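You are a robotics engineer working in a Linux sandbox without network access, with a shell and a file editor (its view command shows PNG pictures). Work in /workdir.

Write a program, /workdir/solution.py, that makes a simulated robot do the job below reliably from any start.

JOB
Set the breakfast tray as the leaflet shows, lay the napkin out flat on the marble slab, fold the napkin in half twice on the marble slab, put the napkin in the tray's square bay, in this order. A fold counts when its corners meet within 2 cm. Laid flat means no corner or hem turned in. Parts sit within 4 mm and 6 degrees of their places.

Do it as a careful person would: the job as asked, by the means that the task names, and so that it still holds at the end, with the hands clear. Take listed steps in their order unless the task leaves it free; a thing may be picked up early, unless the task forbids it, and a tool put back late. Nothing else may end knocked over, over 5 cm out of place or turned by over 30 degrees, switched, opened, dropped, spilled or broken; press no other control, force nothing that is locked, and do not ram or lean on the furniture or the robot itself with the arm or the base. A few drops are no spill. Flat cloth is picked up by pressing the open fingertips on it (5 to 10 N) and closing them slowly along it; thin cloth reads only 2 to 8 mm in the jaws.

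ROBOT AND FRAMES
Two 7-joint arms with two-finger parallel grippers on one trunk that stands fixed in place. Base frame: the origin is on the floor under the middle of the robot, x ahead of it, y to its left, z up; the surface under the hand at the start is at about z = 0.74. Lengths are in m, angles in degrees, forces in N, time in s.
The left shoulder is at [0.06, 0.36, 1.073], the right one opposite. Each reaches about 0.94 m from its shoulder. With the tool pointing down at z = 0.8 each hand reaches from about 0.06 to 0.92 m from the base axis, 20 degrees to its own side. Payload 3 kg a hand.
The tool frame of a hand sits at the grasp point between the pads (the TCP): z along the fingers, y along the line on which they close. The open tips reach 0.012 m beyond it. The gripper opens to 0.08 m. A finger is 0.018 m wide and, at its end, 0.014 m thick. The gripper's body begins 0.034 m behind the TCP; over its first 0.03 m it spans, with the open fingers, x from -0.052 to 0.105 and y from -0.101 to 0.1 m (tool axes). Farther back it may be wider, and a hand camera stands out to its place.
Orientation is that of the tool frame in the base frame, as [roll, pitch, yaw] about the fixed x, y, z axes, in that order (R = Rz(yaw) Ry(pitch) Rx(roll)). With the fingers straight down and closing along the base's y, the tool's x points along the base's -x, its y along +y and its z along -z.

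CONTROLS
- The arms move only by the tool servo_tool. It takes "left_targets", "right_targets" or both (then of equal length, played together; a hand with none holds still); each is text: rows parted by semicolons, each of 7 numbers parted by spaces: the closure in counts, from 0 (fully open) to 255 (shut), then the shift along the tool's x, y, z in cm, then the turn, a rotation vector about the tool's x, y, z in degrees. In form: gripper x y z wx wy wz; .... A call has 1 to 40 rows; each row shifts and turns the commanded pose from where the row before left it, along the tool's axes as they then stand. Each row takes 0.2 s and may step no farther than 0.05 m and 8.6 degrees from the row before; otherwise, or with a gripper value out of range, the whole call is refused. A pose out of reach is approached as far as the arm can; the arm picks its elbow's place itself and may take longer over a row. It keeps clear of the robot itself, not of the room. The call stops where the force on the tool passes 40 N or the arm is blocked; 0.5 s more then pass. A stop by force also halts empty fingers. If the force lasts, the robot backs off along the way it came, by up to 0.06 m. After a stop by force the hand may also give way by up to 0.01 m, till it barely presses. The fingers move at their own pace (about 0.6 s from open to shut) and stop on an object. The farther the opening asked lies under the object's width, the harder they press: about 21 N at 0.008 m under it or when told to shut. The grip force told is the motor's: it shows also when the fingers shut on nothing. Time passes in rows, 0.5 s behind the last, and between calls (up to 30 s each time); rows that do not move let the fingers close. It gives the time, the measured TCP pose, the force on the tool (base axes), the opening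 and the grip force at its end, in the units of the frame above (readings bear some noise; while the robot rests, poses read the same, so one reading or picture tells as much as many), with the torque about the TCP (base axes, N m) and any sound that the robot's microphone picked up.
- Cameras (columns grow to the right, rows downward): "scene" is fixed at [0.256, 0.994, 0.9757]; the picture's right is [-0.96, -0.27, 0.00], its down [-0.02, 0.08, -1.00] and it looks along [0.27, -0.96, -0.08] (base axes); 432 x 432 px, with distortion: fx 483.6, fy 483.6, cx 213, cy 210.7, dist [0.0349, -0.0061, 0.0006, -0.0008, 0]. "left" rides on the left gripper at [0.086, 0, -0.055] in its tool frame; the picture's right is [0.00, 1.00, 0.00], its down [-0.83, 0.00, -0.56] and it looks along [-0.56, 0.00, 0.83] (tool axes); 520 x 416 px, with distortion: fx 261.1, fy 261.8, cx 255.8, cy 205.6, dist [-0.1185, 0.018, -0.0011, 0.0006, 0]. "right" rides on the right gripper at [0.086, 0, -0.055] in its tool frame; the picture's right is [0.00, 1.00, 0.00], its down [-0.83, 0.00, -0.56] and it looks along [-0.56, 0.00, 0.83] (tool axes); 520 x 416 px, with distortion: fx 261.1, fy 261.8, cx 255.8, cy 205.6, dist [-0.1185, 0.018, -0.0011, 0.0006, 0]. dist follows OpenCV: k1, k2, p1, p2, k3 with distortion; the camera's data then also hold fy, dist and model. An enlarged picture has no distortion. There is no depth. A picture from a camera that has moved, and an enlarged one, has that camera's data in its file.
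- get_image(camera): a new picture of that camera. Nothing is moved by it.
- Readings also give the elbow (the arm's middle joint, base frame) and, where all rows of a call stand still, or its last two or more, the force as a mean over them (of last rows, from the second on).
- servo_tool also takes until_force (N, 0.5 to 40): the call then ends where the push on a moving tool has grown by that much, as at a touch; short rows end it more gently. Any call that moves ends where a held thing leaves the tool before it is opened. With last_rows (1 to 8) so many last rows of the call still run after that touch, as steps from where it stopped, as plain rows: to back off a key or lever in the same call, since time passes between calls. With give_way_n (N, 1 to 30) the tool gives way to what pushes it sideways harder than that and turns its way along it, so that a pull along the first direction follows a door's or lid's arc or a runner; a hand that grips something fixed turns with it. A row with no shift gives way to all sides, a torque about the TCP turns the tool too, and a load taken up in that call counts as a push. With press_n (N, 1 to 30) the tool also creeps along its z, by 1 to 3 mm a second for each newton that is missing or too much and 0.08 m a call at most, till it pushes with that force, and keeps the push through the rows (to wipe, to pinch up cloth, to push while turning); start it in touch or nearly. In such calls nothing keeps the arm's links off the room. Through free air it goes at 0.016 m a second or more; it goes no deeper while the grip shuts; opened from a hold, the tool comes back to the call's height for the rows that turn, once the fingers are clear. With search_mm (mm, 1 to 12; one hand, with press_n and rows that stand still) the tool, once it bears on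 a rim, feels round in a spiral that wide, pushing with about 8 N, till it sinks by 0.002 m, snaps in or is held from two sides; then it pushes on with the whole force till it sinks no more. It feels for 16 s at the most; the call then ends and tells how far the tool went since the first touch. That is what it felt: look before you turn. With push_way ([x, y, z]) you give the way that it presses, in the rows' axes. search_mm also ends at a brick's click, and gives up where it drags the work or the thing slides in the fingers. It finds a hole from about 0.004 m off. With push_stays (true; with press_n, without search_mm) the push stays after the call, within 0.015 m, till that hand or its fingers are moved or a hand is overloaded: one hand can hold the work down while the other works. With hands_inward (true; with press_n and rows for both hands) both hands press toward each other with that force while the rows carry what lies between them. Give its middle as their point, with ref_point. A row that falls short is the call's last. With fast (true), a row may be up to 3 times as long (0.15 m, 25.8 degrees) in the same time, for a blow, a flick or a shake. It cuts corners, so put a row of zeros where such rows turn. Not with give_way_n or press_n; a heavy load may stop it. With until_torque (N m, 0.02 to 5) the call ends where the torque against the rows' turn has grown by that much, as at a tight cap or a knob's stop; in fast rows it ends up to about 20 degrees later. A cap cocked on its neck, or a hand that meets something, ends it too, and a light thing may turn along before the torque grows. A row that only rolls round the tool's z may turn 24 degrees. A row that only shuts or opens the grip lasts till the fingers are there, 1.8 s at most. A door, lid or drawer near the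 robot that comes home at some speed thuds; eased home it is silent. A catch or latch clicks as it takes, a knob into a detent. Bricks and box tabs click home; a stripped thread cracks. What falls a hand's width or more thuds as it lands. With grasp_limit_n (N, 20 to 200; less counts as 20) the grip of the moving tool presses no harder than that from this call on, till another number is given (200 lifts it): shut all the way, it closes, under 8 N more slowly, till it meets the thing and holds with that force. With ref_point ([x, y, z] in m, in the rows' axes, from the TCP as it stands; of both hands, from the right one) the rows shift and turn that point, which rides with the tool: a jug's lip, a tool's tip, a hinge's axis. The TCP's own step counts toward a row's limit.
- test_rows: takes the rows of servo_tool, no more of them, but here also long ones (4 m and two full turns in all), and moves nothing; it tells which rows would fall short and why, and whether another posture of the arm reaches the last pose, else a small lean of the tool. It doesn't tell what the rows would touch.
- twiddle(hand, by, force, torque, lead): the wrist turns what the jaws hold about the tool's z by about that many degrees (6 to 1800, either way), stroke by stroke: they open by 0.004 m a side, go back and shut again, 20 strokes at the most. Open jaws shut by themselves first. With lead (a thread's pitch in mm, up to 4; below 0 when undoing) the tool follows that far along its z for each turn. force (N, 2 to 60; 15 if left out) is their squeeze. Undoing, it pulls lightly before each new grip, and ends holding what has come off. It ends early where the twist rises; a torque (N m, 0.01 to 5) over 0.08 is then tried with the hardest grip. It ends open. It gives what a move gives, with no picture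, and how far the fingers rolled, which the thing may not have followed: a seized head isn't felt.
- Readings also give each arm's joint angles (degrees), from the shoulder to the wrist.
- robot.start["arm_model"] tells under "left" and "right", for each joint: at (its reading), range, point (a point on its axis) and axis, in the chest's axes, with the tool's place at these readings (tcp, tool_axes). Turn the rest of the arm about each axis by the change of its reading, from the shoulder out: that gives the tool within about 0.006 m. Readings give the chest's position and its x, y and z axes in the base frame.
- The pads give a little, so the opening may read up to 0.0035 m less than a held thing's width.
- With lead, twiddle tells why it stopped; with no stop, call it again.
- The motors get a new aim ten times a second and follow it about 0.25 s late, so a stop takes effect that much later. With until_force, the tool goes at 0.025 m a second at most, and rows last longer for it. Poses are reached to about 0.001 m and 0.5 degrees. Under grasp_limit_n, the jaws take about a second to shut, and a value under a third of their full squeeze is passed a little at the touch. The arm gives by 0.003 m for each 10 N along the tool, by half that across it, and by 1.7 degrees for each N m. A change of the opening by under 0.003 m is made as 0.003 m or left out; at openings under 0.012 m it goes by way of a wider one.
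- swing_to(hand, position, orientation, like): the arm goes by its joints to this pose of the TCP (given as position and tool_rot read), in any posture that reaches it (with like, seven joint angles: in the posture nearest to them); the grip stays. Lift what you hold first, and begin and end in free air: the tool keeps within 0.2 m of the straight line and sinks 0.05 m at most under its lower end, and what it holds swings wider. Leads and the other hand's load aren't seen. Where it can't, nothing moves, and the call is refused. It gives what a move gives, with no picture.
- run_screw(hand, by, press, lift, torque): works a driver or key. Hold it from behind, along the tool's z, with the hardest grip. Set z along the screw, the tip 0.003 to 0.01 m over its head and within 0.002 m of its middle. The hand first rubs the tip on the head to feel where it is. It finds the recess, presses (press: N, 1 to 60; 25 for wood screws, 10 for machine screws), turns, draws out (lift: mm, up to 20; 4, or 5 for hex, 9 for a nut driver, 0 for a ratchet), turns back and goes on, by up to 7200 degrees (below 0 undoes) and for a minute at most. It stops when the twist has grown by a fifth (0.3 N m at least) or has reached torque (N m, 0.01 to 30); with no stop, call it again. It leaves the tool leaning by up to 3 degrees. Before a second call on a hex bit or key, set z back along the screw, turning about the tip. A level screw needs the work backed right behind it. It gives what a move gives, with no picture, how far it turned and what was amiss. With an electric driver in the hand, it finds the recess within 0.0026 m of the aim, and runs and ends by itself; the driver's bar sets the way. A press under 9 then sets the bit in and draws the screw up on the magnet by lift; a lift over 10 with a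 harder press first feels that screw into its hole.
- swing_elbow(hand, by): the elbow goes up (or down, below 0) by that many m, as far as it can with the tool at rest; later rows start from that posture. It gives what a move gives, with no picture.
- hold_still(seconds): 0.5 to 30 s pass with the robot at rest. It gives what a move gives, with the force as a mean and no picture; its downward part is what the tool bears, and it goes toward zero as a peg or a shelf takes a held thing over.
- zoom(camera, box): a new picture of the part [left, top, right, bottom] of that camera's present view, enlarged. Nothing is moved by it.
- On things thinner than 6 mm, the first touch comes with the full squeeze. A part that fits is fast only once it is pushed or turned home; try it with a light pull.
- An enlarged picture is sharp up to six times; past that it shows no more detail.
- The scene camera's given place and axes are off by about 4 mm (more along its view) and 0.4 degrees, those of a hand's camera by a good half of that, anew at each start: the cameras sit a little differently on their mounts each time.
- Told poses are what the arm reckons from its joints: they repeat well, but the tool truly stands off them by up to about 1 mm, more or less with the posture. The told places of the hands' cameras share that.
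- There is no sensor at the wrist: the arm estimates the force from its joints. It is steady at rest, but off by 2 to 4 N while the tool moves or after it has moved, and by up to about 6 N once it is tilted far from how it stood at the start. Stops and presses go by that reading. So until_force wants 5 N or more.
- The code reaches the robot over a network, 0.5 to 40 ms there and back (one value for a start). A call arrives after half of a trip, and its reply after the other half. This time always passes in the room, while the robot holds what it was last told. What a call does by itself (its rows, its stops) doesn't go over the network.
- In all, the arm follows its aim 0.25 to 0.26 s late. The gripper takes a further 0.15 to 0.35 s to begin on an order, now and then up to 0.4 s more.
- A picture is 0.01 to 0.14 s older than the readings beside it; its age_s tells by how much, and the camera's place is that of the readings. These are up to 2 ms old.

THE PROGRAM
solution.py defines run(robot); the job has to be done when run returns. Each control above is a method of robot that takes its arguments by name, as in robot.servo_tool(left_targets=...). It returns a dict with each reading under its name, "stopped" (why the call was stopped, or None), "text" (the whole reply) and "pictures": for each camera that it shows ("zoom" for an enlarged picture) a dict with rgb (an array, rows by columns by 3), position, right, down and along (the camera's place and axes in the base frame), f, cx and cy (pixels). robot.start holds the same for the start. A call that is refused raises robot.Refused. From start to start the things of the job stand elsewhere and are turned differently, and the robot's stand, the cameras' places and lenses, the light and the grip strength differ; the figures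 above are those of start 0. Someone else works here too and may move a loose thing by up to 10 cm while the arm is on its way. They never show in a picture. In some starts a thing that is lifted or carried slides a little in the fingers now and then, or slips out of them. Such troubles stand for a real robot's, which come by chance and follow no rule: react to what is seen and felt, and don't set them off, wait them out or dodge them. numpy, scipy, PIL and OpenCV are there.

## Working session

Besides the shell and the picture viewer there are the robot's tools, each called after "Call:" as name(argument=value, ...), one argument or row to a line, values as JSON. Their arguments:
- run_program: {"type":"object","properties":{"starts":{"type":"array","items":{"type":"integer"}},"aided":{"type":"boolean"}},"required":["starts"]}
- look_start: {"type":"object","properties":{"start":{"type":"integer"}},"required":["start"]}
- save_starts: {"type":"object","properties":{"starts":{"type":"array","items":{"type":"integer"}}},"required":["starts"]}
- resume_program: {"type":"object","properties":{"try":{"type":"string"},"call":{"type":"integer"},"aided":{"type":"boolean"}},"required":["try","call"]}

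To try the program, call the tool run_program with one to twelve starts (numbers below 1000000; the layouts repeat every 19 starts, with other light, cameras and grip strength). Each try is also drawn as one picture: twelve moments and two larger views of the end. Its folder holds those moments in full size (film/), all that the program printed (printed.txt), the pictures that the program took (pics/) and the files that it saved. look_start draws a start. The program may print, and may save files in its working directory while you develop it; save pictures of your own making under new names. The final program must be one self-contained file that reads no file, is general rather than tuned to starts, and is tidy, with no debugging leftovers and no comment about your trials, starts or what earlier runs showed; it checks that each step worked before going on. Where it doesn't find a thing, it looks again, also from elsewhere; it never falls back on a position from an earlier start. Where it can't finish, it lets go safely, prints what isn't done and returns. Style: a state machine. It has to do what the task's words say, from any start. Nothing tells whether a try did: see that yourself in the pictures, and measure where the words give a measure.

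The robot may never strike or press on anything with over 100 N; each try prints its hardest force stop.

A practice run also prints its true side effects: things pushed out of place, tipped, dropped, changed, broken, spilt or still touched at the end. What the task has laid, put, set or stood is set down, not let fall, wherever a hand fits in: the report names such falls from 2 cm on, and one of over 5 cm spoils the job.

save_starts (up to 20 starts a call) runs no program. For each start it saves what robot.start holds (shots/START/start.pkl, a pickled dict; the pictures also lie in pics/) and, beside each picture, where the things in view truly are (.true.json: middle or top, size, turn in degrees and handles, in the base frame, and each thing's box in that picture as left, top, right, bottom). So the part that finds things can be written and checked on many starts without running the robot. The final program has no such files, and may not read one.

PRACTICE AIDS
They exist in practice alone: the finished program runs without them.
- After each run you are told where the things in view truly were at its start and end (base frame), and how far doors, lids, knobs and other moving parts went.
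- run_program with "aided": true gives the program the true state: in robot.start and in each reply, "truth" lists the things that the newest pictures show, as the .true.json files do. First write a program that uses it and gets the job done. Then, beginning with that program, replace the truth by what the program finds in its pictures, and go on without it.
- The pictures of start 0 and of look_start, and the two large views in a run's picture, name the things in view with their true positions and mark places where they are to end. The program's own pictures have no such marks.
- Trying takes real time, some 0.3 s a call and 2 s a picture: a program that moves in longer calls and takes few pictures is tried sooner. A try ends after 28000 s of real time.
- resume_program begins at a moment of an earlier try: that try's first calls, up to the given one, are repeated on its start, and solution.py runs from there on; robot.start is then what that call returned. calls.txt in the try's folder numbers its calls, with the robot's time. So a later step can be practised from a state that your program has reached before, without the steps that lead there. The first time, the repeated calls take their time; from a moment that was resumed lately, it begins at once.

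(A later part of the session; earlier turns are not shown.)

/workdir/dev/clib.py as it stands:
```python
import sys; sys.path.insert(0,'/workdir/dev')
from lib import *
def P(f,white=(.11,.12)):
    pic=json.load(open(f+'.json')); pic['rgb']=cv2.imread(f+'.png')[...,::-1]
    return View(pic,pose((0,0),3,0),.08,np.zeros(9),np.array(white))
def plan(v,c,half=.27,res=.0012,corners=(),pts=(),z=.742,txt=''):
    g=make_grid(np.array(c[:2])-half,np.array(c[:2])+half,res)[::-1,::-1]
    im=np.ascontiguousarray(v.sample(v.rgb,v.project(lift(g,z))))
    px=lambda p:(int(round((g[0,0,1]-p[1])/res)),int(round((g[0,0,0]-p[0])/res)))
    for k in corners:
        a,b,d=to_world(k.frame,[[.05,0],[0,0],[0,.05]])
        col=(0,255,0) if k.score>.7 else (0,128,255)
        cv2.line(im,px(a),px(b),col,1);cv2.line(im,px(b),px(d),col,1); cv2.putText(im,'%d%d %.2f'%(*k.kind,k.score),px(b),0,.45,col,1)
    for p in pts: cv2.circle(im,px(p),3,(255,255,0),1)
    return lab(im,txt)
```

```bash
cd /workdir; cat src/70_napkin.py
```

```text
# ---------------------------------------------------------------- handling the napkin

TOUCH = TABLE + TIP
HOVER = TABLE + 0.09
JAWS = 0.04
TABLE_EDGE = -0.222
WORK_LINE = 0.02
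DIAGONAL, FIRST_HEM, SECOND_HEM = (0.01, 0.01, 45), (0.012, 0.007, 0), (0.007, 0.012, 90)
ANY_WAY = (DIAGONAL, FIRST_HEM, SECOND_HEM)

# How a hand folds: where it pinches a corner, how far its wrist turns and leans outward, where it ends, measured
# inward from the corner below, and which way it then strokes.
Hold = collections.namedtuple("Hold", "way turn lean inset stroke")


def pinch_pose(frame, way, yaw, pitch=0.0, lean=(0.0, 0.0)):
    """The pose, near that yaw, that closes on a place of the cloth. The way gives the place and the inward line."""
    inward = frame[2] + way[2]
    return pose(to_world(frame, way[:2]), TOUCH, yaw + wrap(inward + 90 - yaw, 180), pitch, lean)


def adjacent(a, b):
    return sum(a.kind) % 2 != sum(b.kind) % 2


def hanging_yaw(hand, pair):
    """The yaw at which to take that hand's corner for the jaws to come square to the hem as it hangs between the hands."""
    frame = pair[hand].frame
    x, y = to_frame(frame, pair[OTHER[hand]].frame[:2])
    hem, turn = (frame[2], 45) if x > y else (frame[2] + 90, -45)
    return -90 * SIDE[hand] - turn - wrap(-90 * SIDE[hand] - hem)


def measures(sheet, length, width, slack=0.022):
    """Whether the sheet is a smooth rectangle of about that size."""
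    return bool(sheet) and sheet.fill > 0.86 and np.all(np.abs(sheet.size - (length, width) - 0.004) < slack)


def paths(*stages):
    return {hand: [stage[hand] for stage in stages] for hand in stages[0]}


class NapkinHandler:
    """Spreads, folds and stows the napkin."""

    FOLD_PATH = ((0.11, 0.13), (0.06, 0.095), (0.025, 0.06), (0.005, 0.035), (0.0, 0.018))
    FIRST_FOLD = {hand: Hold(DIAGONAL, 45, 0, (0.02, 0.02), 45) for hand in HANDS}
    SECOND_FOLD = {"left": Hold((0.013, 0.013, 45), 45, 0, (0.02, 0.02), 45),
                   "right": Hold((0.008, 0.016, 0), 0, 13, (0.031, 0.016), 0)}

    def __init__(self, cell):
        self.cell, self.arms, self.room = cell, cell.arms, cell.room
        self.view = self.sheet = None
        self.heading = 0.0
        self.folds, self.layered = 0, False
        self.missed = []

    # looking

    def overview(self, hand, x=0.0, y=0.0):
        """An enlarged picture of the slab, or of a place beside it, from above."""
        room = self.room
        self.arms.set_opening(hand, OPEN)
        for distance, slant in ((0.47, 24), (0.47, 31), (0.44, 38)):
            if self.cell.travel(hand, viewpoint(room.on_slab(x + 0.09, y), distance, 0, slant)):
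                return self.arms.zoom(hand, lift(to_world(room.slab, rectangle((x - 0.03, y), (0.44, 0.54))), TABLE))
        raise Trouble("there is no view of the slab")

    def ground(self):
        """The part of the table on which the napkin may lie."""
        return to_world(self.room.slab, make_grid((-0.26, -0.5), (self.leaflet_foot() + 0.03, 0.34), 0.0015))

    def survey(self):
        """Finds the napkin as it lies now, looking beside the slab where it runs out of the picture."""
        room = self.room
        for hand, y in (("right", 0.0), ("right", -0.27), ("left", 0.25)):
            self.cell.park(OTHER[hand])
            self.view = self.overview(hand, y=y)
            self.sheet = find_sheet(self.view, self.ground(), self.heading)
            note(self.view, (), "survey")  #dev
            print("  sheet", self.sheet and (to_frame(room.slab, self.sheet.frame), self.sheet.size, round(self.sheet.fill, 3)))  #dev
            if self.sheet and np.abs(to_frame(room.slab, self.sheet.points)[:, 1] - y).max() < 0.265:
                self.heading = self.sheet.frame[2]
                if measures(self.sheet, NAPKIN, NAPKIN):
                    self.folds, self.layered = 0, False
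                return self.sheet
        raise Trouble("the napkin is nowhere to be seen")

    def leaflet_foot(self):
        """How far ahead of the slab's middle the leaflet begins."""
        room = self.room
        return min(to_frame(room.slab, to_world(room.leaflet, [[0, -0.17], [0, 0.17]]))[:, 0])

    def open_corner(self, far, hand):
        """That corner of the napkin's rectangle, told by its checks."""
        guess = sheet_corner(self.sheet, far, hand)
        return max((fit_corner(self.view, guess._replace(kind=kind), 0.014, 8) for kind in KINDS), key=lambda c: c.score)

    def on_slab(self):
        return np.all(np.abs(to_frame(self.room.slab, self.sheet.points)) < SLAB / 2 + 0.015)

    def faces(self, heading, slack=12):
        return abs(wrap(self.heading - heading)) < slack

    def lies_flat(self):
        """Whether the napkin shows its whole square on the slab, with all four corners turned out."""
        if not (measures(self.sheet, NAPKIN, NAPKIN) and self.on_slab() and self.faces(self.room.slab[2], 15)):
            return False
        corners = [self.open_corner(far, hand) for far in (False, True) for hand in HANDS]
        print("  flat", *["%d%d %.2f %s" % (*c.kind, c.score, c.frame) for c in corners])  #dev
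        return min(corner.score for corner in corners) > 0.75

    def lies_folded(self, times):
        """Whether the napkin lies as that many folds should leave it."""
        return self.folds == times and measures(self.sheet, NAPKIN / 2, NAPKIN / times)

    def points_ahead(self):
        """Whether the once folded napkin lies ready for its second fold."""
        x, y = to_frame(self.room.slab, self.sheet.frame[:2])
        return self.faces(self.room.slab[2] + 90) and -0.055 < x < 0.0 and abs(y - WORK_LINE) < 0.04

    def off_bay(self):
        """Where the napkin's middle lies from the middle of the tray's bay."""
        return to_frame(self.room.tray, self.sheet.frame[:2]) - BAY

    def lined_up(self):
        x, y = self.off_bay()
        return self.faces(self.room.tray[2] + 90) and abs(x) < 0.015 and y < 0.27

    def in_bay(self):
        reach = np.abs(to_frame(self.room.tray, self.sheet.points) - BAY).max(-1)
        print("  bay", self.off_bay(), np.percentile(reach, [99, 99.8, 100]))  #dev
        return np.percentile(reach, 99.8) < BAY_SIDE / 2

    # the fingers

    def stances(self, hand, frame, ways, yaw, lean=(0.0, 0.0)):
        """The ways, pitches and poses in which the hand has room to pinch there, with both fingers on the table."""
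        for way, turn, pitch in itertools.product(ways, (0, -180, 180), (0, -15, 15)):
            p = pinch_pose(frame, way, yaw + turn, pitch, lean)
            nearest = to_frame(self.room.slab, p[:2])[0] - JAWS / 2 * abs(unit(p[3])[1])
            if (nearest > TABLE_EDGE and wrist_allows(hand, p) and arm_strain(hand, p) < 1
                    and self.room.clearance(shifted(p, dz=0.01), hand_points(JAWS)) > 0.005):
                yield way, pitch, p

    def hover(self, hand, frame, ways, yaw, lean=(0.0, 0.0)):
        """Takes the hand over the cloth in the first way that has room. Gives that way and the hand's pitch."""
        self.arms.set_opening(hand, JAWS)
        for way, pitch, p in self.stances(hand, frame, ways, yaw, lean):
            if self.cell.travel(hand, at_height(p, HOVER)) and self.arms.reaches({hand: [p]}):
                return way, pitch
        raise Trouble(f"the {hand} hand cannot get at the napkin")

    def touch(self, hand, p):
        """Lowers the fingertips until they bear on the cloth."""
        if self.arms.move(hand, shifted(p, dz=0.03), settle=2):
            raise Trouble("something is in the way of the fingers")
        self.arms.move(hand, shifted(p, dz=-0.008), step=0.004, until_force=5)

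    def pinch(self, hand, p):
        """Presses the open fingertips on the cloth, closes them along it and lifts it a little."""
        arms = self.arms
        self.touch(hand, p)
        arms.grip([hand], JAWS, JAWS, 0.014, 0, 0, 0, press_n=7)
        arms.aim[hand] = arms.measured(hand)
        print("  PINCH", hand, p, arms.aim[hand][2], arms.opening(hand))  #dev
        arms.move(hand, shifted(p, dz=0.025), step=0.01, settle=1)
        print("    width", arms.opening(hand))  #dev
        return self.holds(hand)

    def holds(self, hand):
        return self.arms.closure[hand] == counts(0) and self.arms.opening(hand) > 0.0001

    def rise(self, hand):
        """Opens the fingers and takes them off the cloth."""
        arms = self.arms
        arms.set_opening(hand, JAWS)
        arms.move(hand, arms.aim[hand], at_height(arms.aim[hand], max(arms.aim[hand][2], HOVER)), settle=2)

    def release(self, hand):
        self.arms.grip([hand], JAWS, JAWS)
        self.rise(hand)
        with self.cell.keeping_off(OTHER[hand]):
            self.cell.park(hand)

    def take_corner(self, hand, corner, ways, yaw, lean=(0.0, 0.0)):
        way, pitch = self.hover(hand, corner.frame, ways, yaw, lean)
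        for _ in range(3):
            view = self.arms.look(hand)
            corner = fit_corner(view, corner, 0.024, 12)
            note(view, [corner])  #dev
            if corner.score < 0.55:
                break
            if self.pinch(hand, pinch_pose(corner.frame, way, self.arms.aim[hand][3], pitch, lean)):
                return corner
            inward = unit(corner.frame[2] + way[2])
            lean = lean - inward * (inward @ lean)
            self.rise(hand)
        raise Trouble("a corner of the napkin was not caught")

    def carry(self, waypoints, **options):
        stopped = self.arms.move_both(waypoints, **options)
        print("  carry", *[(self.arms.measured(h)[:4], self.arms.opening(h)) for h in waypoints], stopped or "")  #dev
        if stopped or not all(self.holds(hand) for hand in waypoints):
            raise Trouble(f"the napkin was not carried ({stopped or 'it slipped'})")

    def let_go(self, strokes, opening=0.03):
        """Opens the fingers and strokes the cloth that they held flat, each hand by its own shift."""
        arms = self.arms
        for hand in strokes:
            arms.set_opening(hand, opening)
        arms.move_both({hand: [arms.aim[hand]] for hand in strokes}, settle=3)
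        ends = {hand: shifted(arms.aim[hand], *stroke) for hand, stroke in strokes.items()}
        arms.move_both({hand: [end] for hand, end in ends.items()}, step=0.008)
        arms.move_both({hand: [at_height(end, HOVER)] for hand, end in ends.items()}, step=0.02)

    def smooth(self, hand, frame, way, yaw):
        """Pins the cloth near a corner with one finger, and strokes the tip out flat with the other."""
        arms, inward = self.arms, unit(frame[2] + way[2])
        stroke = 0.05 if way[2] == 45 else 0.042
        for pitch in (0, -8, -16):
            end = shifted(pinch_pose(frame, way, yaw, pitch, 1.4 * inward), *(0.017 * inward))
            if self.room.clearance(shifted(end, dz=0.007), hand_points(0.013 + stroke)):
                break
        else:
            print("  NOROOM")  #dev
            return
        start = shifted(end, *((stroke / 2 + 0.002) * inward))
        arms.set_opening(hand, 0.013)
        if not self.cell.travel(hand, at_height(start, HOVER)):
            raise Trouble(f"the {hand} hand cannot get over the napkin's corner")
        self.touch(hand, start)
        arms.spread_fingers(hand, at_height(end, arms.aim[hand][2]), 0.013 + stroke, 9, press_n=4)
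        print("  smooth", pitch, arms.aim[hand], arms.opening(hand), arms.force(hand))  #dev
        arms.move(hand, at_height(arms.aim[hand], HOVER), step=0.02)

    def slide(self, goal, floor=TABLE):
        """Presses the open fingers on the middle of the napkin and slides it to that place and heading."""
        arms, hand, frame = self.arms, "right", self.sheet.frame
        turn = 1.04 * (goal[2] - frame[2])
        start, end = (pose(place, floor + TIP, s * turn / 2) for place, s in ((frame, -1), (goal, 1)))
        arms.set_opening(hand, 0.07)
        if not self.cell.travel(hand, at_height(start, HOVER)):
            raise Trouble("the hand cannot get over the napkin")
        self.touch(hand, start)
        stopped = arms.move(hand, at_height(end, arms.aim[hand][2]), step=0.008, turn=4, press_n=4, settle=1)
        arms.aim[hand] = arms.measured(hand)
        print("  slide", stopped, arms.aim[hand])  #dev
        arms.move(hand, at_height(arms.aim[hand], HOVER), step=0.02)
        self.heading = goal[2]

    # laying it flat

    def take_rim(self, hand, grip, yaw):
        """Takes the napkin by a place on its rim, and deeper in where the fingers come up empty."""
        way, pitch = self.hover(hand, grip.frame, ANY_WAY, yaw)
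        for depth in (0.0, 0.008, 0.016):
            if self.pinch(hand, pinch_pose(grip.frame, np.add(way, (depth, depth, 0)), self.arms.aim[hand][3], pitch)):
                return
            self.rise(hand)
        raise Trouble("the rim of the napkin was not caught")

    def take(self, hand, grip, yaw):
        self.missed.append(grip.frame[:2])
        print("  take", hand, grip)  #dev
        if grip.kind:
            self.take_corner(hand, grip, ANY_WAY, yaw)
        else:
            self.take_rim(hand, grip, yaw)
        print("  twist", hand, self.arms.aim[hand][3] - yaw)  #dev

    def best_pair(self, grips):
        """The grips for both hands that are most like the two ends of one hem, or None."""
        middle, options = self.sheet.points.mean(0), []
        for left, right in itertools.permutations(grips, 2):
            across = (left.frame - right.frame)[:2]
            if 0.2 < norm(across) < 0.335 and (not (left.kind and right.kind) or adjacent(left, right)):
                aside = abs((middle - left.frame[:2]) @ unit(bearing(across) + 90))
                through_middle = max(norm(across) - 0.25, 0) * max(0.05 - aside, 0)
                worth = left.score + right.score + across[1] - 5 * max(0.03 - across[1], 0) - 300 * through_middle
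                options.append((worth, {"left": left, "right": right}))
        for worth, pair in sorted(options, key=lambda option: -option[0])[:200]:
            if all(any(self.stances(hand, grip.frame, ANY_WAY, hanging_yaw(hand, pair))) for hand, grip in pair.items()):
                print("  pair", round(worth, 2))  #dev
                return pair
        return None

    def draw_out(self, hand):
        """Lifts the napkin by what the hand holds of it, and lays it out toward the hand's own side."""
        arms, s = self.arms, SIDE[hand]
        places = ((-0.15, -0.1, 0.42), (-0.1, -0.02, 0.26), (0.0, 0.11, 0.08), (0.03, 0.15, 0.05), (0.03, 0.15, 0.02))
        path = [pose(self.room.on_slab(x, WORK_LINE + s * y), TABLE + z, -45 * s) for x, y, z in places]
        self.carry({hand: [at_height(arms.aim[hand], max(arms.aim[hand][2], TABLE + 0.2)), *path]}, step=0.03, settle=2)
        self.let_go({hand: (0.01, 0.02 * s)})
        self.missed.clear()

    def shake_out(self, grips):
        """Takes the napkin by the best grip alone and draws it out."""
        for grip in grips:
            hand = "left" if grip.frame[1] > self.room.slab[1] - 0.03 else "right"
            if any(self.stances(hand, grip.frame, ANY_WAY, -90 * SIDE[hand])):
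                self.cell.park(OTHER[hand])
                self.take(hand, grip, -90 * SIDE[hand])
                return self.draw_out(hand)
        raise Trouble("no hand can get at the napkin")

    def spread(self, one_handed):
        """Takes the napkin by the two likeliest corners of a hem, stretches it between them and lays it down."""
        grips = [grip for grip in find_grips(self.view, self.sheet) if all(norm(grip.frame[:2] - place) > 0.03 for place in self.missed)]
        self.folds, self.heading = 0, self.room.slab[2]
        pair = None if one_handed else self.best_pair(grips)
        note(self.view, pair.values() if pair else grips[:1], "pair")  #dev
        if not pair:
            return self.shake_out(grips)
        first, second = sorted(HANDS, key=lambda hand: pair[hand].score)
        self.cell.park(second)
        self.take(first, pair[first], hanging_yaw(first, pair))
        with self.cell.keeping_off(first):
            self.take(second, pair[second], hanging_yaw(second, pair))
        half = self.stretch()
        if half < 0.195:
            return self.lay_down(half)
        self.release(first)
        self.draw_out(second)

    def abreast(self, x, z, half, yaw=-90, lean=0):
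        """The poses of both hands, side by side over the slab; the yaw is the left one's."""
        line = WORK_LINE + max(half - 0.145, 0)
        return {hand: pose(self.room.on_slab(x, line + SIDE[hand] * half), TABLE + z, SIDE[hand] * yaw, 0, (lean, 0))
                for hand in HANDS}

    def stretch(self):
        """Hangs the napkin between the hands and draws it taut. Gives half of the span."""
        arms = self.arms
        half = min(norm((arms.aim["left"] - arms.aim["right"])[:2]) / 2, 0.12)
        raised = {hand: at_height(arms.aim[hand], TABLE + 0.14) for hand in HANDS}
        self.carry(paths(raised, self.abreast(-0.1, 0.36, half)), step=0.03, settle=2)
        for hand in HANDS:
            arms.raise_elbow(hand)
        arms.move_both(paths(self.abreast(-0.1, 0.36, 0.2)), step=0.006, until_force=5)
        half = norm((arms.measured("left") - arms.measured("right"))[:2]) / 2
        print("  half", half, arms.force("left"), arms.force("right"))  #dev
        snap(arms.robot, "taut")  #dev
        if not all(self.holds(hand) for hand in HANDS):
            raise Trouble("the napkin slipped")
        return half

    def lay_down(self, half):
        """Lets the hanging napkin down beyond the table's edge, and draws it over that and along the slab."""
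        half -= 0.005
        end = min(0.12, self.leaflet_foot() - 0.035)
        for back, lean in ((-0.28, 12), (-0.26, 12), (-0.24, 0)):
            way = paths(self.abreast(back, 0.36, half, lean=lean), self.abreast(back, 0.2, half, lean=lean),
                        self.abreast(-0.2, 0.15, half), self.abreast(-0.05, 0.06, half, -45), self.abreast(end - 0.04, 0.035, half, 0))
            if self.arms.reaches(way):
                break
        print("  back", back)  #dev
        self.carry(way, step=0.025)
        self.carry(paths(self.abreast(end, 0.017, half, 0)), step=0.01, settle=1)
        self.let_go({hand: (0, 0.04 * SIDE[hand]) for hand in HANDS})
        self.missed.clear()

    def smooth_spread(self):
        """Smooths the two corners by which the napkin was held, and any other that does not lie well."""
        for hand in ("right", "left"):
            self.cell.park(OTHER[hand])
            for far in (True, False):
                corner = self.open_corner(far, hand)
                if far or corner.score < 0.88:
                    sideways = 0 if abs(wrap(corner.frame[2] - self.heading, 180)) > 45 else 90
                    self.smooth(hand, corner.frame, (0.011, 0.011, sideways), 0)

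    # folding

    def fold(self, near, holds, thickness):
        """Takes the two near corners, lifts them and lays them on the far ones, which it finds on the way."""
        arms, room = self.arms, self.room
        heading = near["left"].frame[2] + 90
        width = norm((near["left"].frame - near["right"].frame)[:2])
        half = (width - sum(hold.inset[1] for hold in holds.values())) / 2

        def stance(hand, xy, z, share):
            """The hand's pose, with its wrist turned by that share of its turn: from -1 at the pinch to 1 at the end."""
            hold = holds[hand]
            return pose(xy, TABLE + z, heading + SIDE[hand] * (share * hold.turn - 90), 0, hold.lean * unit(heading + 90 * SIDE[hand]))

        drag = np.zeros(3)
        for hand, hold in holds.items():
            p = stance(hand, (0, 0), 0, -1)
            corner = near[hand]._replace(frame=near[hand].frame + drag)
            self.take_corner(hand, corner, [hold.way], p[3], hold.lean * unit(heading + 90 * SIDE[hand]))
            fingers(self, hand, "held")  #dev
            drag = np.append(0.01 * unit(heading + 135), 0)
        snap(arms.robot, "held")  #dev
        heading = room.slab[2]
        x, y = min(-0.17, self.leaflet_foot() - 0.32), WORK_LINE
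        places = {hand: room.on_slab(x, y + SIDE[hand] * half) for hand in HANDS}
        self.carry({hand: [stance(hand, xy - (0.03, 0), 0.08, 0), stance(hand, xy, 0.15, 0)] for hand, xy in places.items()}, step=0.02)
        snap(arms.robot, "up")  #dev
        below = Sheet(np.append(room.on_slab(x + 0.145, y), heading), np.array([0.16, width]))
        below = {hand: sheet_corner(below, True, hand) for hand in HANDS}
        for stage, (back, z) in enumerate(self.FOLD_PATH):
            heading = bearing(below["left"].frame - below["right"].frame) - 90
            targets = {hand: to_world(np.append(below[hand].frame[:2], heading), (-back - hold.inset[0], -SIDE[hand] * hold.inset[1]))
                       for hand, hold in holds.items()}
            self.carry({hand: [stance(hand, xy, z + thickness, min(1, (stage + 1) / 3))] for hand, xy in targets.items()},
                       step=0.015, settle=2 if stage in (1, 4) else 0)
            if stage == 1:
                snap(arms.robot, "k1")  #dev
                views = {hand: arms.look(hand) for hand in HANDS}
                below = {hand: fit_corner(views[hand], corner, 0.03, 10) for hand, corner in below.items()}
                [note(views[h], [below[h]], "k1") for h in HANDS]  #dev
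                if min(corner.score for corner in below.values()) < 0.62:
                    raise Trouble("the far corners of the napkin do not show")
        snap(arms.robot, "end")  #dev
        self.let_go({hand: 0.045 * unit(heading + SIDE[hand] * hold.stroke) for hand, hold in holds.items()})
        self.heading, self.folds, self.layered = heading, self.folds + 1, True

    def fold_once(self):
        self.fold({hand: self.open_corner(False, hand) for hand in HANDS}, self.FIRST_FOLD, 0.0)

    def smooth_fold(self):
        """Smooths the corners that the last fold has brought together."""
        for hand in ("right", "left")[self.folds - 1:]:
            self.cell.park(OTHER[hand])
            corner = fit_corner(self.view, sheet_corner(self.sheet, True, hand), 0.008, 6)
            self.smooth(hand, corner.frame, DIAGONAL, -45 * SIDE[hand])

    def turn_strip(self):
        """Turns the once folded napkin so that it points ahead, with its hems on the left."""
        place = self.room.on_slab(min(-0.025, self.leaflet_foot() - 0.168), WORK_LINE)
        self.slide(np.append(place, self.room.slab[2] + 90))

    def fold_twice(self):
        sheet = self.sheet._replace(frame=self.sheet.frame - (0, 0, 90), size=self.sheet.size[::-1])
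        near = {hand: fit_corner(self.view, sheet_corner(sheet, False, hand), 0.008, 6) for hand in HANDS}
        self.fold(near, self.SECOND_FOLD, 0.004)

    # putting it away

    def line_up(self):
        """Slides the folded napkin up to the tray's bay, with its last fold toward it."""
        tray = self.room.tray
        self.slide(np.append(to_world(tray, BAY + (0, 0.24)), tray[2] + 90))

    def stow(self):
        """Takes the napkin by its last fold and draws it over the rim into the bay."""
        arms, tray, sheet, hand = self.arms, self.room.tray, self.sheet, "right"
        inset = 0.006
        p = pinch_pose(sheet.frame, (inset - sheet.size[0] / 2, 0, 0), tray[2])
        arms.set_opening(hand, JAWS)
        if not (self.cell.travel(hand, at_height(p, HOVER)) and self.pinch(hand, p)):
            raise Trouble("the folded napkin was not caught")
        fingers(self, hand, "held")  #dev
        report(arms.robot, "pinched")  #dev
        way = ((min(0.13, self.off_bay()[1] - 0.08), TABLE + 0.06), (-0.02, TABLE + 0.06), (-0.062, DECK + 0.016))
        self.carry({hand: [pose(to_world(tray, BAY + (0, y)), z, tray[2]) for y, z in way]}, step=0.012, settle=2)
        self.let_go({hand: 0.015 * unit(tray[2] - 90)})

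    def centre_in_bay(self):
        tray = self.room.tray
        self.slide(np.append(to_world(tray, BAY), tray[2] + 90), TRAY_FLOOR)

    def free_hands(self):
        """Lays down on the slab what the hands still hold of the napkin, and takes them off it."""
        first, second = sorted(HANDS, key=self.holds)
        self.release(first)
        if self.holds(second):
            self.folds = 0
            self.draw_out(second)
        self.release(second)
```

```bash
cd /workdir; cat src/90_job.py; cat src/40_room.py
```

```text
# ---------------------------------------------------------------- the job

class State(enum.Enum):
    LOOK_ROUND = "finding the slab, the tray and the leaflet"
    CALIBRATE = "calibrating the hand cameras"
    FIND_PARTS = "finding the parts"
    SET_PART = "seating a part"
    FREE_PART = "putting a held part aside"
    CHECK_TRAY = "checking the tray"
    READ_NAPKIN = "looking at the napkin"
    SPREAD = "laying the napkin flat"
    SMOOTH = "smoothing the napkin's corners"
    FOLD_ONCE = "making the first fold"
    TURN_STRIP = "turning the napkin"
    FOLD_TWICE = "making the second fold"
    LINE_UP = "bringing the napkin to the tray"
    STOW = "putting the napkin in the bay"
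    CENTRE = "centring the napkin in the bay"
    FREE_NAPKIN = "letting go of the napkin"
    LAST_CHECK = "checking the finished tray"
    DONE = "done"


class Job:
    """The state machine. The step of each state gives the next state, or raises Trouble."""

    OUTLOOKS = ((0.56, -0.1), (0.5, -0.22), (0.62, 0.0))
    CALIBRATION_VIEWS = (((-0.05, 0.4, 20, 8), (-0.05, 0.3, 100, 25), (-0.08, 0.36, 170, 10), (-0.02, 0.27, 60, 15)),
                         ((0.04, 0.3, 0, 15), (-0.12, 0.28, 140, 15), (0.0, 0.34, -30, 20)))

    def __init__(self, robot):
        self.cell = Cell(robot)
        self.arms, self.room = self.cell.arms, self.cell.room
        self.setter, self.napkin = TraySetter(self.cell), NapkinHandler(self.cell)
        self.visits, self.tries = collections.Counter(), collections.Counter()
        self.outlook, self.smoothed, self.stowed = [], False, False
        # For each state: its step, the state that follows a trouble, and how often it may be entered.
        self.states = {
            State.LOOK_ROUND: (self.look_round, State.LOOK_ROUND, len(self.OUTLOOKS)),
            State.CALIBRATE: (self.calibrate_cameras, State.CALIBRATE, 2),
            State.FIND_PARTS: (self.find_parts, State.FIND_PARTS, 16),
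            State.SET_PART: (self.set_part, State.FREE_PART, 30),
            State.FREE_PART: (self.free_part, State.FREE_PART, 14),
            State.CHECK_TRAY: (self.check_tray, State.CHECK_TRAY, 18),
            State.READ_NAPKIN: (self.read_napkin, State.FREE_NAPKIN, 70),
            State.SPREAD: (self.spread, State.FREE_NAPKIN, 12),
            State.SMOOTH: (self.smooth, State.FREE_NAPKIN, 20),
            State.FOLD_ONCE: (self.fold_once, State.FREE_NAPKIN, 7),
            State.TURN_STRIP: (self.turn_strip, State.FREE_NAPKIN, 10),
            State.FOLD_TWICE: (self.fold_twice, State.FREE_NAPKIN, 6),
            State.LINE_UP: (self.line_up, State.FREE_NAPKIN, 8),
            State.STOW: (self.stow, State.FREE_NAPKIN, 6),
            State.CENTRE: (self.centre, State.FREE_NAPKIN, 5),
            State.FREE_NAPKIN: (self.free_napkin, State.FREE_NAPKIN, 16),
            State.LAST_CHECK: (self.last_check, State.LAST_CHECK, 3),
        }

    def run(self):
        state = State.LOOK_ROUND
        while state is not State.DONE:
            step, after_trouble, most = self.states[state]
            self.visits[state] += 1
            if NO_TRAY and self.arms.reading["clock"] > 720: return print("Gave up: time")  #dev
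            if self.visits[state] > most:
                return self.give_up(state)
            print("==", state.name, self.arms.reading["clock"])  #dev
            try:
                before = state  #dev
                state = step()
                watch(self, before)  #dev
            except (Trouble, self.arms.robot.Refused) as trouble:
                print(f"Trouble while {state.value}: {trouble}.")
                state = after_trouble
        print("The tray is set, and the napkin lies folded in its bay.")

    def give_up(self, state):
        """Sets down what is held, takes the hands clear and says what is not done."""
        for free in (self.setter.free_hands, self.napkin.free_hands, self.clear_hands) if self.room.relief else ():
            with contextlib.suppress(Trouble, self.arms.robot.Refused):
                free()
        undone = [f"seat the {name}" for name in ORDER if name not in self.setter.seated]
        if not self.stowed:
            undone += ["lay the napkin flat and fold it once", "fold it a second time", "put it in the bay"][self.napkin.folds:]
        print(f"Gave up {state.value}. Not done: {', '.join(undone) or 'the last check'}.")

    def clear_hands(self):
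        for hand in HANDS:
            self.cell.park(hand)

    # the room

    def look_round(self):
        arms, room = self.arms, self.room
        arms.move_both({hand: [at_height(arms.aim[hand], 1.08), Cell.parking(hand)] for hand in HANDS})
        arms.move("right", viewpoint(self.OUTLOOKS[self.visits[State.LOOK_ROUND] - 1], 0.5, 0, 16), settle=2)
        views = self.outlook
        views.append(arms.look("right"))
        room.slab, slab_score = fit_outline(views, slab_edges(), np.array([0.57, 0.0, 0.0]), 0.2, 6)
        room.tray, tray_score = fit_outline(views, tray_edges(0.015), np.append(room.on_slab(0, -0.35), 0), 0.12, 30)
        arms.move("right", viewpoint(room.on_slab(0.02, 0), 0.45, 10, 30), settle=2)
        views.append(arms.look("right"))
        room.leaflet, leaflet_score = fit_outline(views, leaflet_edges(), np.append(room.on_slab(0.16, 0), 0), 0.14, 15)
        print("slab", room.slab, slab_score, room.tray, tray_score, room.leaflet, leaflet_score)  #dev
        _SC["S"] = room.slab  #dev
        if slab_score < 0.15 or min(tray_score, leaflet_score) < 0.28:
            raise Trouble("they do not all show")
        room.chart()
        return State.CALIBRATE

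    def calibrate_camera(self, hand):
        """Finds how that camera sits on its mount, and its colour cast. Gives the views that were taken for it."""
        grid, views = to_world(self.room.slab * [1, 1, 0], make_grid((-0.2, -0.22), (0.12, 0.22), 0.001)), []
        for spots in self.CALIBRATION_VIEWS:
            views += self.cell.views(hand, *[(x, 0, far, -SIDE[hand] * yaw, slant) for x, far, yaw, slant in spots])
            correction = calibrate(views, grid) if views else None
            if correction is not None:
                self.arms.correction[hand], self.arms.white[hand] = correction, marble_tint(views, grid[::4, ::4])
                print("calib", hand, len(views), correction, self.arms.white[hand])  #dev
                return views
        raise Trouble(f"the {hand} camera's views of the slab do not agree")

    def calibrate_cameras(self):
        room, views = self.room, self.outlook
        above = self.calibrate_camera("right")[0]
        for view in views:
            view.correct(self.arms.correction["right"])
        room.slab = fit_outline(views, slab_edges(), room.slab, 0.012, 1)[0]
        room.tray = fit_outline(views, tray_edges(0.008), room.tray, 0.012, 2)[0]
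        room.leaflet = fit_outline(views, leaflet_edges(), room.leaflet, 0.012, 2)[0]
        sheet = find_sheet(above, self.napkin.ground(), 0)
        if sheet:
            room.napkin = sheet.points
        room.chart()
        self.calibrate_camera("left")
        return State.FIND_PARTS

    # the tray

    def find_parts(self):
        self.setter.survey()
        if NO_TRAY: self.setter.check_tray = lambda: 0; return self.turn_to_napkin()  #dev
        return State.SET_PART

    def set_part(self):
        name = next((name for name in ORDER if name not in self.setter.seated), None)
        if name is None:
            return State.CHECK_TRAY
        self.tries[name] += 1
        print(name)  #dev
        if self.tries[name] > 2 and not self.stowed: self.setter.check_tray = lambda: 0; print("SKIP", name); return self.turn_to_napkin()  #dev
        self.setter.set_part(name)
        return State.SET_PART

    def free_part(self):
        self.setter.free_hands()
        return State.CHECK_TRAY

    def check_tray(self):
        self.setter.check_tray()
        return self.turn_to_napkin() if len(self.setter.seated) == len(ORDER) else State.FIND_PARTS

    # the napkin

    def turn_to_napkin(self):
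        self.room.napkin = np.zeros((0, 2))
        self.room.chart()
        return State.READ_NAPKIN

    def read_napkin(self):
        """Sees how the napkin lies, which tells whether the last step worked and what comes next."""
        napkin = self.napkin
        sheet = napkin.survey()
        if not self.smoothed and (napkin.lies_folded(1) or napkin.lies_folded(2) or measures(sheet, NAPKIN, NAPKIN)):
            return State.SMOOTH
        if napkin.lies_folded(2):
            if napkin.in_bay():
                return State.LAST_CHECK
            if norm(napkin.off_bay()) < 0.05:
                return State.CENTRE
            return State.STOW if napkin.lined_up() else State.LINE_UP
        if napkin.lies_folded(1):
            return State.FOLD_TWICE if napkin.points_ahead() else State.TURN_STRIP
        return State.FOLD_ONCE if napkin.lies_flat() else State.SPREAD

    def spread(self):
        self.smoothed = False
        self.napkin.spread(one_handed=self.visits[State.SPREAD] % 4 == 0)
        return State.READ_NAPKIN

    def smooth(self):
        self.smoothed = True
        if self.napkin.folds:
            self.napkin.smooth_fold()
        else:
            self.napkin.smooth_spread()
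        return State.READ_NAPKIN

    def fold_once(self):
        self.napkin.fold_once()
        self.smoothed = False
        return State.READ_NAPKIN

    def turn_strip(self):
        self.napkin.turn_strip()
        return State.READ_NAPKIN

    def fold_twice(self):
        self.napkin.fold_twice()
        self.smoothed = False
        return State.READ_NAPKIN

    def line_up(self):
        self.setter.find_tray()
        self.room.chart()
        self.napkin.line_up()
        return State.READ_NAPKIN

    def stow(self):
        self.napkin.stow()
        return State.READ_NAPKIN

    def centre(self):
        self.napkin.centre_in_bay()
        return State.READ_NAPKIN

    def free_napkin(self):
        self.napkin.free_hands()
        return State.READ_NAPKIN

    def last_check(self):
        self.stowed = True
        self.setter.check_tray()
        if len(self.setter.seated) < len(ORDER):
            return State.DONE  #dev
            return State.FIND_PARTS
        self.clear_hands()
        return State.DONE


def run(robot):
    Job(robot).run()
# ---------------------------------------------------------------- the room and the way through it

def box_skin(x, y, z, gap=0.011):
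    ticks = [np.linspace(*side, int(abs(side[1] - side[0]) / gap) + 2) for side in (x, y, z)]
    points = np.stack(np.meshgrid(*ticks, indexing="ij"), -1)
    inner = np.zeros(points.shape[:3], bool)
    inner[1:-1, 1:-1, 1:-1] = True
    return points[~inner]


PALM = np.concatenate([box_skin((-0.027, 0.027), (-0.102, 0.102), (-0.065, -0.034), 0.008),
                       box_skin((-0.033, 0.033), (-0.102, 0.102), (-0.11, -0.065)),
                       box_skin((-0.053, -0.027), (-0.018, 0.018), (-0.085, -0.046), 0.008),
                       box_skin((0.075, 0.112), (-0.015, 0.015), (-0.09, -0.05), 0.008),
                       box_skin((0.03, 0.075), (-0.006, 0.006), (-0.1, -0.068)),
                       box_skin((-0.055, 0.055), (-0.095, 0.095), (-0.16, -0.11), 0.02),
                       box_skin((-0.06, 0.06), (-0.06, 0.06), (-0.28, -0.16), 0.02)])


def hand_points(opening):
    """The skin of a hand in its tool frame."""
    finger = np.concatenate([box_skin((-0.009, 0.009), (0, 0.015), (-0.01, TIP), 0.008),
                             box_skin((-0.011, 0.011), (0, 0.022), (-0.023, -0.01), 0.008),
                             box_skin((-0.012, 0.012), (0, 0.028), (-0.034, -0.023), 0.008)]) + [0, opening / 2, 0]
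    return np.concatenate([PALM, finger, finger * [1, -1, 1]])


def arm_strain(hand, p):
    """Zero where the arm is at ease in this pose; it grows as the arm is stretched or folded, to 1 at its limit."""
    stretch = norm(p[:3] - 0.21 * axes(p)[:, 2] - lift(SHOULDER[hand], 1.073))
    folded = norm(p[:2] - 0.3 * axes(p)[:2, 2] - SHOULDER[hand])
    return max((stretch - 0.72) / 0.08, (0.38 - folded) / 0.13, 0.0)


class Room:
    """Where the things stand, and the heights that a hand has to stay above."""

    CELL = 0.0025
    LOW, HIGH = np.array([0.1, -0.9]), np.array([1.15, 0.9])
    MARGINS = (0.003, 0.006, 0.01, 0.015, 0.022)
    WALL = 0.393

    def __init__(self):
        self.slab = self.tray = self.leaflet = None
        self.parts = {}
        self.napkin, self.napkin_height = np.zeros((0, 2)), 0.055
        self.busy_hand = np.zeros((0, 3))
        self.grid = make_grid(self.LOW, self.HIGH, self.CELL)
        self.relief = {}

    def on_slab(self, x=0.0, y=0.0):
        return to_world(self.slab, [x, y])

    def cells(self, points):
        index = np.round((points[..., :2] - self.LOW) / self.CELL).astype(int)
        return tuple(np.clip(index[..., i], 0, self.grid.shape[i] - 1) for i in (0, 1))

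    def under_leaflet(self, points, margin=0.0):
        x, y = np.moveaxis(to_frame(self.leaflet, points[..., :2]), -1, 0)
        return (x > -margin) & (x < LEAFLET_DEPTH + margin) & (np.abs(y) < LEAFLET_WIDTH / 2 + margin)

    def chart(self, without=()):
        """Draws the heights anew, leaving out the named things."""
        top = np.full(self.grid.shape[:2], TABLE, np.float32)

        def raise_to(where, z):
            np.maximum(top, np.where(where, z, 0), out=top)

        x, y = np.moveaxis(to_frame(self.slab, self.grid), -1, 0)
        beside = (y > 0.475) | (y < -0.49)
        raise_to(beside & (x > -0.2), TABLE + 0.075)
        raise_to(beside & (x > 0.1), np.minimum(TABLE + (x - 0.1) * 1.88, 1.01))
        x, y = np.moveaxis(to_frame(self.leaflet, self.grid), -1, 0)
        raise_to(self.under_leaflet(self.grid), TABLE + np.minimum(x / LEAFLET_RISE[0], LEAFLET_FACE) * LEAFLET_RISE[2])
        x, y = np.abs(np.moveaxis(to_frame(self.tray, self.grid), -1, 0))
        on_tray = (x < TRAY[0] / 2) & (y < TRAY[1] / 2)
        in_bay = np.abs(to_frame(self.tray, self.grid) - BAY).max(-1) < BAY_SIDE / 2
        raise_to(on_tray, np.where(in_bay, TRAY_FLOOR, DECK))
        raise_to(on_tray & (x > TRAY[0] / 2 - 0.01) & (y < 0.042), 0.773)
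        if "napkin" not in without:
            cloth = np.zeros(top.shape, np.uint8)
            cloth[self.cells(self.napkin)] = 1
            raise_to(cv2.dilate(cloth, np.ones((3, 3))) > 0, TABLE + self.napkin_height)
        hand = np.zeros_like(top)
        np.maximum.at(hand, self.cells(self.busy_hand), self.busy_hand[:, 2])
        raise_to(True, cv2.morphologyEx(hand, cv2.MORPH_CLOSE, np.ones((9, 9))))
        for name, (foot, axis) in self.parts.items():
            if name not in without:
                shape = SHAPES[name]
                along = np.linspace(0, shape.height, 12)
                for h, r in zip(along, shape.radius_at(along)):
                    centre = foot + axis * h
                    patch = tuple(slice(max(i - 13, 0), i + 14) for i in self.cells(centre))
                    disc = norm(self.grid[patch] - centre[:2]) < r + 0.001
                    top[patch] = np.maximum(top[patch], disc * (centre[2] + r * norm(axis[:2])))
        for margin in self.MARGINS:
            size = 2 * round(margin / self.CELL) + 1
            self.relief[margin] = cv2.dilate(top, cv2.getStructuringElement(cv2.MORPH_ELLIPSE, (size, size)))

    def headroom(self, p, skin, margin):
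        """How far a hand's skin at this pose is above whatever lies within that margin of it."""
        points = p[:3] + skin @ axes(p).T
        return np.min(points[:, 2] - self.relief[margin][self.cells(points)])

    def off_wall(self, p, skin):
        return self.slab[0] + self.WALL - p[0] - np.max(skin @ axes(p)[0])

    def clearance(self, p, skin):
        """The widest of the margins that the hand keeps at this pose."""
        return next((m for m in self.MARGINS[::-1]
                     if self.off_wall(p, skin) > m and self.headroom(p, skin, m) > min(m, 0.004)), 0.0)

    def routes(self, start, goal, skin, floor):
        """Ways from one pose to another that skim over everything, the lowest and shortest first."""
        middle = (start + goal) / 2
        vias = [[]] + [[np.append(self.on_slab(x, y), middle[2:])] for x in (-0.17, -0.08, 0.0, 0.08)
                       for y in to_frame(self.slab, middle[:2])[1] + np.array([-0.1, 0.0, 0.1])]
        vias += [[np.append(middle[:2], start[2:])], [np.append(middle[:2], goal[2:])]]
        found = []
        for via in vias:
            track = [start]
            for a, b in zip([start, *via], [*via, goal]):
                n = int(max(norm((b - a)[:2]) / 0.023, norm((b - a)[3:]) / 7)) + 1
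                track += list(np.linspace(a, b, n + 1)[1:])
            track = np.array(track)
            gaps = [self.off_wall(p, skin) for p in track]
            if min(gaps) < min(0.015, gaps[0], gaps[-1]) - 0.001:
                continue
            need = np.array([p[2] - self.headroom(p, skin, 0.022) + 0.011 for p in track])
            need = ndimage.maximum_filter1d(np.maximum(need, floor), 3)
            run = np.append(0, np.cumsum(norm(np.diff(track[:, :2], axis=0)) + 1e-4))
            need[[0, -1]] = np.maximum(need[[0, -1]], [start[2], goal[2]])
            track[:, 2] = np.max(need - 0.8 * np.abs(run - run[:, None]), 1)
            if floor > TABLE + 0.11:
                track[:, 2] = np.maximum(track[:, 2], np.linspace(start[2], goal[2], len(track)))
            cost = np.sum(track[:, 2] - floor + 0.012)
            found.append((cost, [track[0], *track, track[-1], goal] if track[0, 2] > start[2] + 0.004 else [*track[1:], goal]))
        return [path for _, path in sorted(found, key=lambda item: item[0])]


class Cell:
    """The arms in the room: moves that keep clear of things, and looks at them."""

    CRUISE = TABLE + 0.13

    def __init__(self, robot):
        self.arms, self.room = Arms(robot), Room()

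    @staticmethod
    def parking(hand):
        return pose((0.42, 0.56 * SIDE[hand]), 1.07, 0)

    def travel(self, hand, goal, skin=None, floor=CRUISE):
        """Takes a hand to the goal over everything charted. False where the arm has no way there."""
        arms = self.arms
        if not wrist_allows(hand, goal):
            return False
        if skin is None:
            skin = hand_points(max(arms.opening(hand), OPEN * (1 - arms.closure[hand] / 255)))
        for path in self.room.routes(arms.aim[hand], goal, skin, floor)[:4]:
            stride, highest = max(3, len(path) // 10), np.argmax([p[2] for p in path])
            if arms.reaches({hand: path[highest % stride:-1:stride] + [goal]}):
                stopped = arms.move(hand, *path, step=0.03, settle=2)
                if stopped:
                    raise Trouble(f"the {hand} hand was stopped on its way ({stopped})")
                arms.raise_elbow(hand)
                return True
        return False

    def park(self, hand):
        """Takes the hand out of the way and the arm to its usual posture."""
        arms, goal = self.arms, self.parking(hand)
        if norm((arms.aim[hand] - goal)[:3]) > 0.02:
            self.room.chart()
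            if not self.travel(hand, goal):
                arms.move(hand, at_height(arms.aim[hand], 1.05))
                arms.swing(hand, goal)
            elif arms.twist(hand) > 30:
                arms.swing(hand, goal)

    @contextlib.contextmanager
    def keeping_off(self, hand):
        """Charts that hand for as long as the other one works beside it."""
        p = self.arms.aim[hand]
        self.room.busy_hand = p[:3] + hand_points(0) @ axes(p).T
        self.room.chart()
        try:
            yield
        finally:
            self.room.busy_hand = np.zeros((0, 3))
            self.room.chart()

    def view(self, hand, target, distance, yaw, slant):
        """A picture of the target from about that direction, or None where the arm cannot get there."""
        self.park(OTHER[hand])
        self.arms.set_opening(hand, OPEN)
        for nearer, flatter, turn in ((1, 0, 0), (1, 12, 0), (0.85, 20, 0), (0.85, 12, 25), (0.85, 12, -25)):
            p = viewpoint(target, distance * nearer, yaw + turn, slant + flatter)
            if self.room.clearance(p, hand_points(OPEN)) > 0.02 and self.travel(hand, p):
                return self.arms.look(hand)
        return None

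    def views(self, hand, *spots):
        """Pictures of slab places, each given as x, y, distance, yaw and slant."""
        views = [self.view(hand, self.room.on_slab(x, y), *way) for x, y, *way in spots]
        return [view for view in views if view]
```

```bash
cd /workdir; cat dev/devlog.py 2>/dev/null || ls dev; cat dev/build.py dev/notray.py dev/sm.py dev/see.py; ls dev
```

```text
# ---- dev only
import pickle as _pk, time as _time
_logf = open('log.txt', 'a')
np.set_printoptions(precision=4, suppress=True, linewidth=200)
NO_TRAY = globals().get('NO_TRAY', False)
def print(*a, end='\n'):
    _logf.write(' '.join(map(str, a)) + end); _logf.flush()
_N = [0]
def keep(name, view):
    _pk.dump(dict(pic=dict(rgb=view.rgb, f=view.focal[0], fy=view.focal[1], cx=view.middle[0], cy=view.middle[1], dist=view.dist, position=view.told_position,
        right=view.told_axes[:, 0], down=view.told_axes[:, 1], along=view.told_axes[:, 2]), tool=view.tool, opening=view.opening, cw=(view.correction, view.white)), open(name + '.pkl', 'wb'))
    return view
import itertools as _it
COUNT = _it.count(100)
_run = run
def run(robot):
    import traceback
    global VARIANT
    VARIANT = VARIANTS(robot) if 'VARIANTS' in globals() else int(abs(robot.start['pictures']['scene']['position'][0]) * 1e4) if 'scene' in robot.start.get('pictures', {}) else 0
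    try:
        _run(robot)
    except Exception:
        print('CRASH', traceback.format_exc())
_SEQ = _it.count(0)
_SC = {}
def snap(robot, tag, picture=True):
    if 'p' not in _SC: _SC['p'] = robot.get_image(camera='scene')['pictures']['scene']
    p = _SC['p']; c = _SC.get('S', np.array([.57, 0])); d = np.array([c[0] - .05, c[1] - .04, .8]) - p['position']
    w = d @ p['along']; x = p['cx'] + p['f'] * (d @ p['right']) / w; y = p['cy'] + p['f'] * (d @ p['down']) / w; r = p['f'] * .27 / w
    H, W = p['rgb'].shape[:2]
    r = robot.zoom(camera='scene', box=[int(max(x - r, 0)), int(max(y - .8 * r, 0)), int(min(x + r, W)), int(min(y + .8 * r, H))])
    cv2.imwrite(f's{next(_SEQ):02d}_{tag.split()[0]}.png', r['pictures']['zoom']['rgb'][..., ::-1])
    for t in r.get('truth', []):
        if 'tray' in t['name'] and 'centre' in t:
            if norm(np.subtract(_SC.setdefault('tray', t['centre']), t['centre'])) > .0015: print('TRAYMOVED', tag, _SC['tray'], t['centre']); _SC['tray'] = t['centre']
    for t in r.get('truth', []):
        if t['name'] == 'napkin':
            print('NAP', tag, t['own_corners'], t['lies_open'], t['top_z']); return np.array(t['own_corners'])
    print('NAP', tag)
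def note(view, corners=(), tag='c'):
    n = next(_SEQ); keep(f'v{n:02d}_{tag}', view); _pk.dump([tuple(c) for c in corners], open(f'c{n:02d}.pkl', 'wb'))
    print(f'  v{n:02d}', *['%d%d %.2f (%.3f %.3f %.0f)' % (*(c.kind or (9, 9)), c.score, *c.frame) for c in corners])
def fingers(n, hand, tag):
    a = n.arms; t = a.measured(hand)
    note(a.zoom(hand, t[:3] + box_points((-.01, .01), (-.03, .03), (-.01, .03)) @ axes(t).T), (), tag)
def report(robot, tag):
    T = snap(robot, tag)
    if T is not None:
        pairs = sorted((norm(T[i] - T[j]) * 1000, norm((T[i] - T[j])[:2]) * 1000) for i in range(4) for j in range(i))
        print('PAIRS', tag, ' '.join('%.0f/%.0f' % p for p in pairs), 'z', np.round((T[:, 2] - TABLE) * 1000))
def watch(job, state):
    if state.name in 'SPREAD SMOOTH FOLD_ONCE TURN_STRIP FOLD_TWICE LINE_UP STOW CENTRE FREE_NAPKIN'.split():
        report(job.arms.robot, state.name + str(job.napkin.folds))
import glob,sys,re
parts=[open(f).read().rstrip()+'\n' for f in sorted(glob.glob('/workdir/src/*.py'))]
src='\n\n'.join(parts)
if 'final' in sys.argv:
    src=''.join(l for l in src.splitlines(True) if not l.rstrip().endswith('#dev'))
else:
    for extra in sys.argv[1:]: src+='\n\n'+open(extra).read()
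    src+='\n\n'+open('/workdir/dev/devlog.py').read()
compile(src,'solution.py','exec')
open('/workdir/solution.py','w').write(src)
print(len(src.splitlines()),'lines')
NO_TRAY = True
import sys,glob,re,itertools
for d in sorted(glob.glob('/workdir/runs/%s*'%sys.argv[1])):
    try: L=open(d+'/log.txt').read().split('\n')
    except OSError: print(d.split('/')[-1],'no log'); continue
    out=[]
    for l in L:
        if l.startswith('PAIRS'):
            w=l.split(); t=w[1]
            if t.startswith('FREE'): continue
            if t[-1] in '0': out.append(t[:-1])
            else: out.append('%s[%s]'%(t,' '.join(w[2:4]) if t[-1]=='1' else w[7]))
        elif re.match('Trouble|CRASH|SKIP|TRAYMOVED|HARD|SHORT|Gave|The tray',l): out.append('<'+re.sub('Trouble while [^:]*: ','',l)[:11 if l.startswith('SHORT') else 48]+'>')
        elif l.startswith('  inset') or l.startswith('VAR'): out.append(l.strip())
    res=[]; i=0
    while i<len(out):
        for k in (1,2,3):
            n=1
            while out[i+n*k:i+(n+1)*k]==out[i:i+k]: n+=1
            if n>1: res.append('(%s)x%d'%(' '.join(out[i:i+k]),n)); i+=n*k; break
        else: res.append(out[i]); i+=1
    t=[l for l in L if l.startswith('==')]
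    print(d.split('/')[-1],' '.join(res).replace('FOLD_','').replace('_STRIP','').replace('SMOOTH','SM'), t[-1].split()[-1] if t else '')
import sys; sys.path.insert(0,'/workdir/dev')
from clib import *
import re
# usage: see.py cols scale run[:glob,glob] ...   (zoomed views are drawn as plans)
cols=int(sys.argv[1]); sc=float(sys.argv[2]); ims=[]
for a in sys.argv[3:]:
    d,_,g=a.partition(':'); 
    for d in sorted(glob.glob('/workdir/runs/'+d+('*' if d.endswith('_') else ''))):
        fs=[f for gg in (g or '[sv][0-9][0-9]*_*').split(',') for f in glob.glob(f'{d}/{gg}')]
        for f in sorted(set(fs),key=lambda f:int(re.match(r'\d+',os.path.basename(f)[1:])[0])):
            n=os.path.basename(f)[:-4]
            if f.endswith('png'): im=cv2.imread(f)[...,::-1]
            else:
                v=V(d,n); cf=f'{d}/c{n[1:].split("_")[0]}.pkl'; cs=[Corner(*c) for c in pickle.load(open(cf,'rb'))] if os.path.exists(cf) else []
                im=v.rgb.copy()
                for k in cs:
                    p=np.round(v.project(lift(to_world(k.frame,[[.05,0],[0,0],[0,.05]]),CLOTH))).astype(np.int32)
                    cv2.polylines(im,[p],False,(0,255,0) if k.score>.7 else (0,128,255),1)
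                im=up(im)
            im=cv2.resize(im,(int(520*sc),int(416*sc)),interpolation=cv2.INTER_AREA)
            ims.append(lab(im,d.split('start')[-1]+' '+n))
mont(ims,cols,'/workdir/view/a.png')
base0.py
bases.txt
build.py
cal010.pkl
clib.py
devlog.py
ed.py
h.py
h_cloth.py
lib.py
lint.py
mkh.py
mont.py
notray.py
rep.py
see.py
sm.py
summ.py
t_cal.py
t_close.py
t_conf.py
t_corner.py
t_down.py
t_flat0.py
t_flat1.py
t_grips.py
t_heap.py
t_heap2.py
t_hover.py
t_inhand.py
t_layouts.py
t_leaf0.py
t_leaf1.py
t_out.py
t_parts0.py
t_parts1.py
t_parts2.py
t_prof.py
t_sheet.py
t_stance.py
t_tips.py
t_tray0.py
t_tray1.py
t_tray2.py
v.py
x_all.py
x_dress.py
x_fold.py
x_fold1.py
x_fold2.py
x_hand.py
x_hem.py
x_iron.py
x_pinch.py
x_spread.py
x_two.py
x_util.py
```

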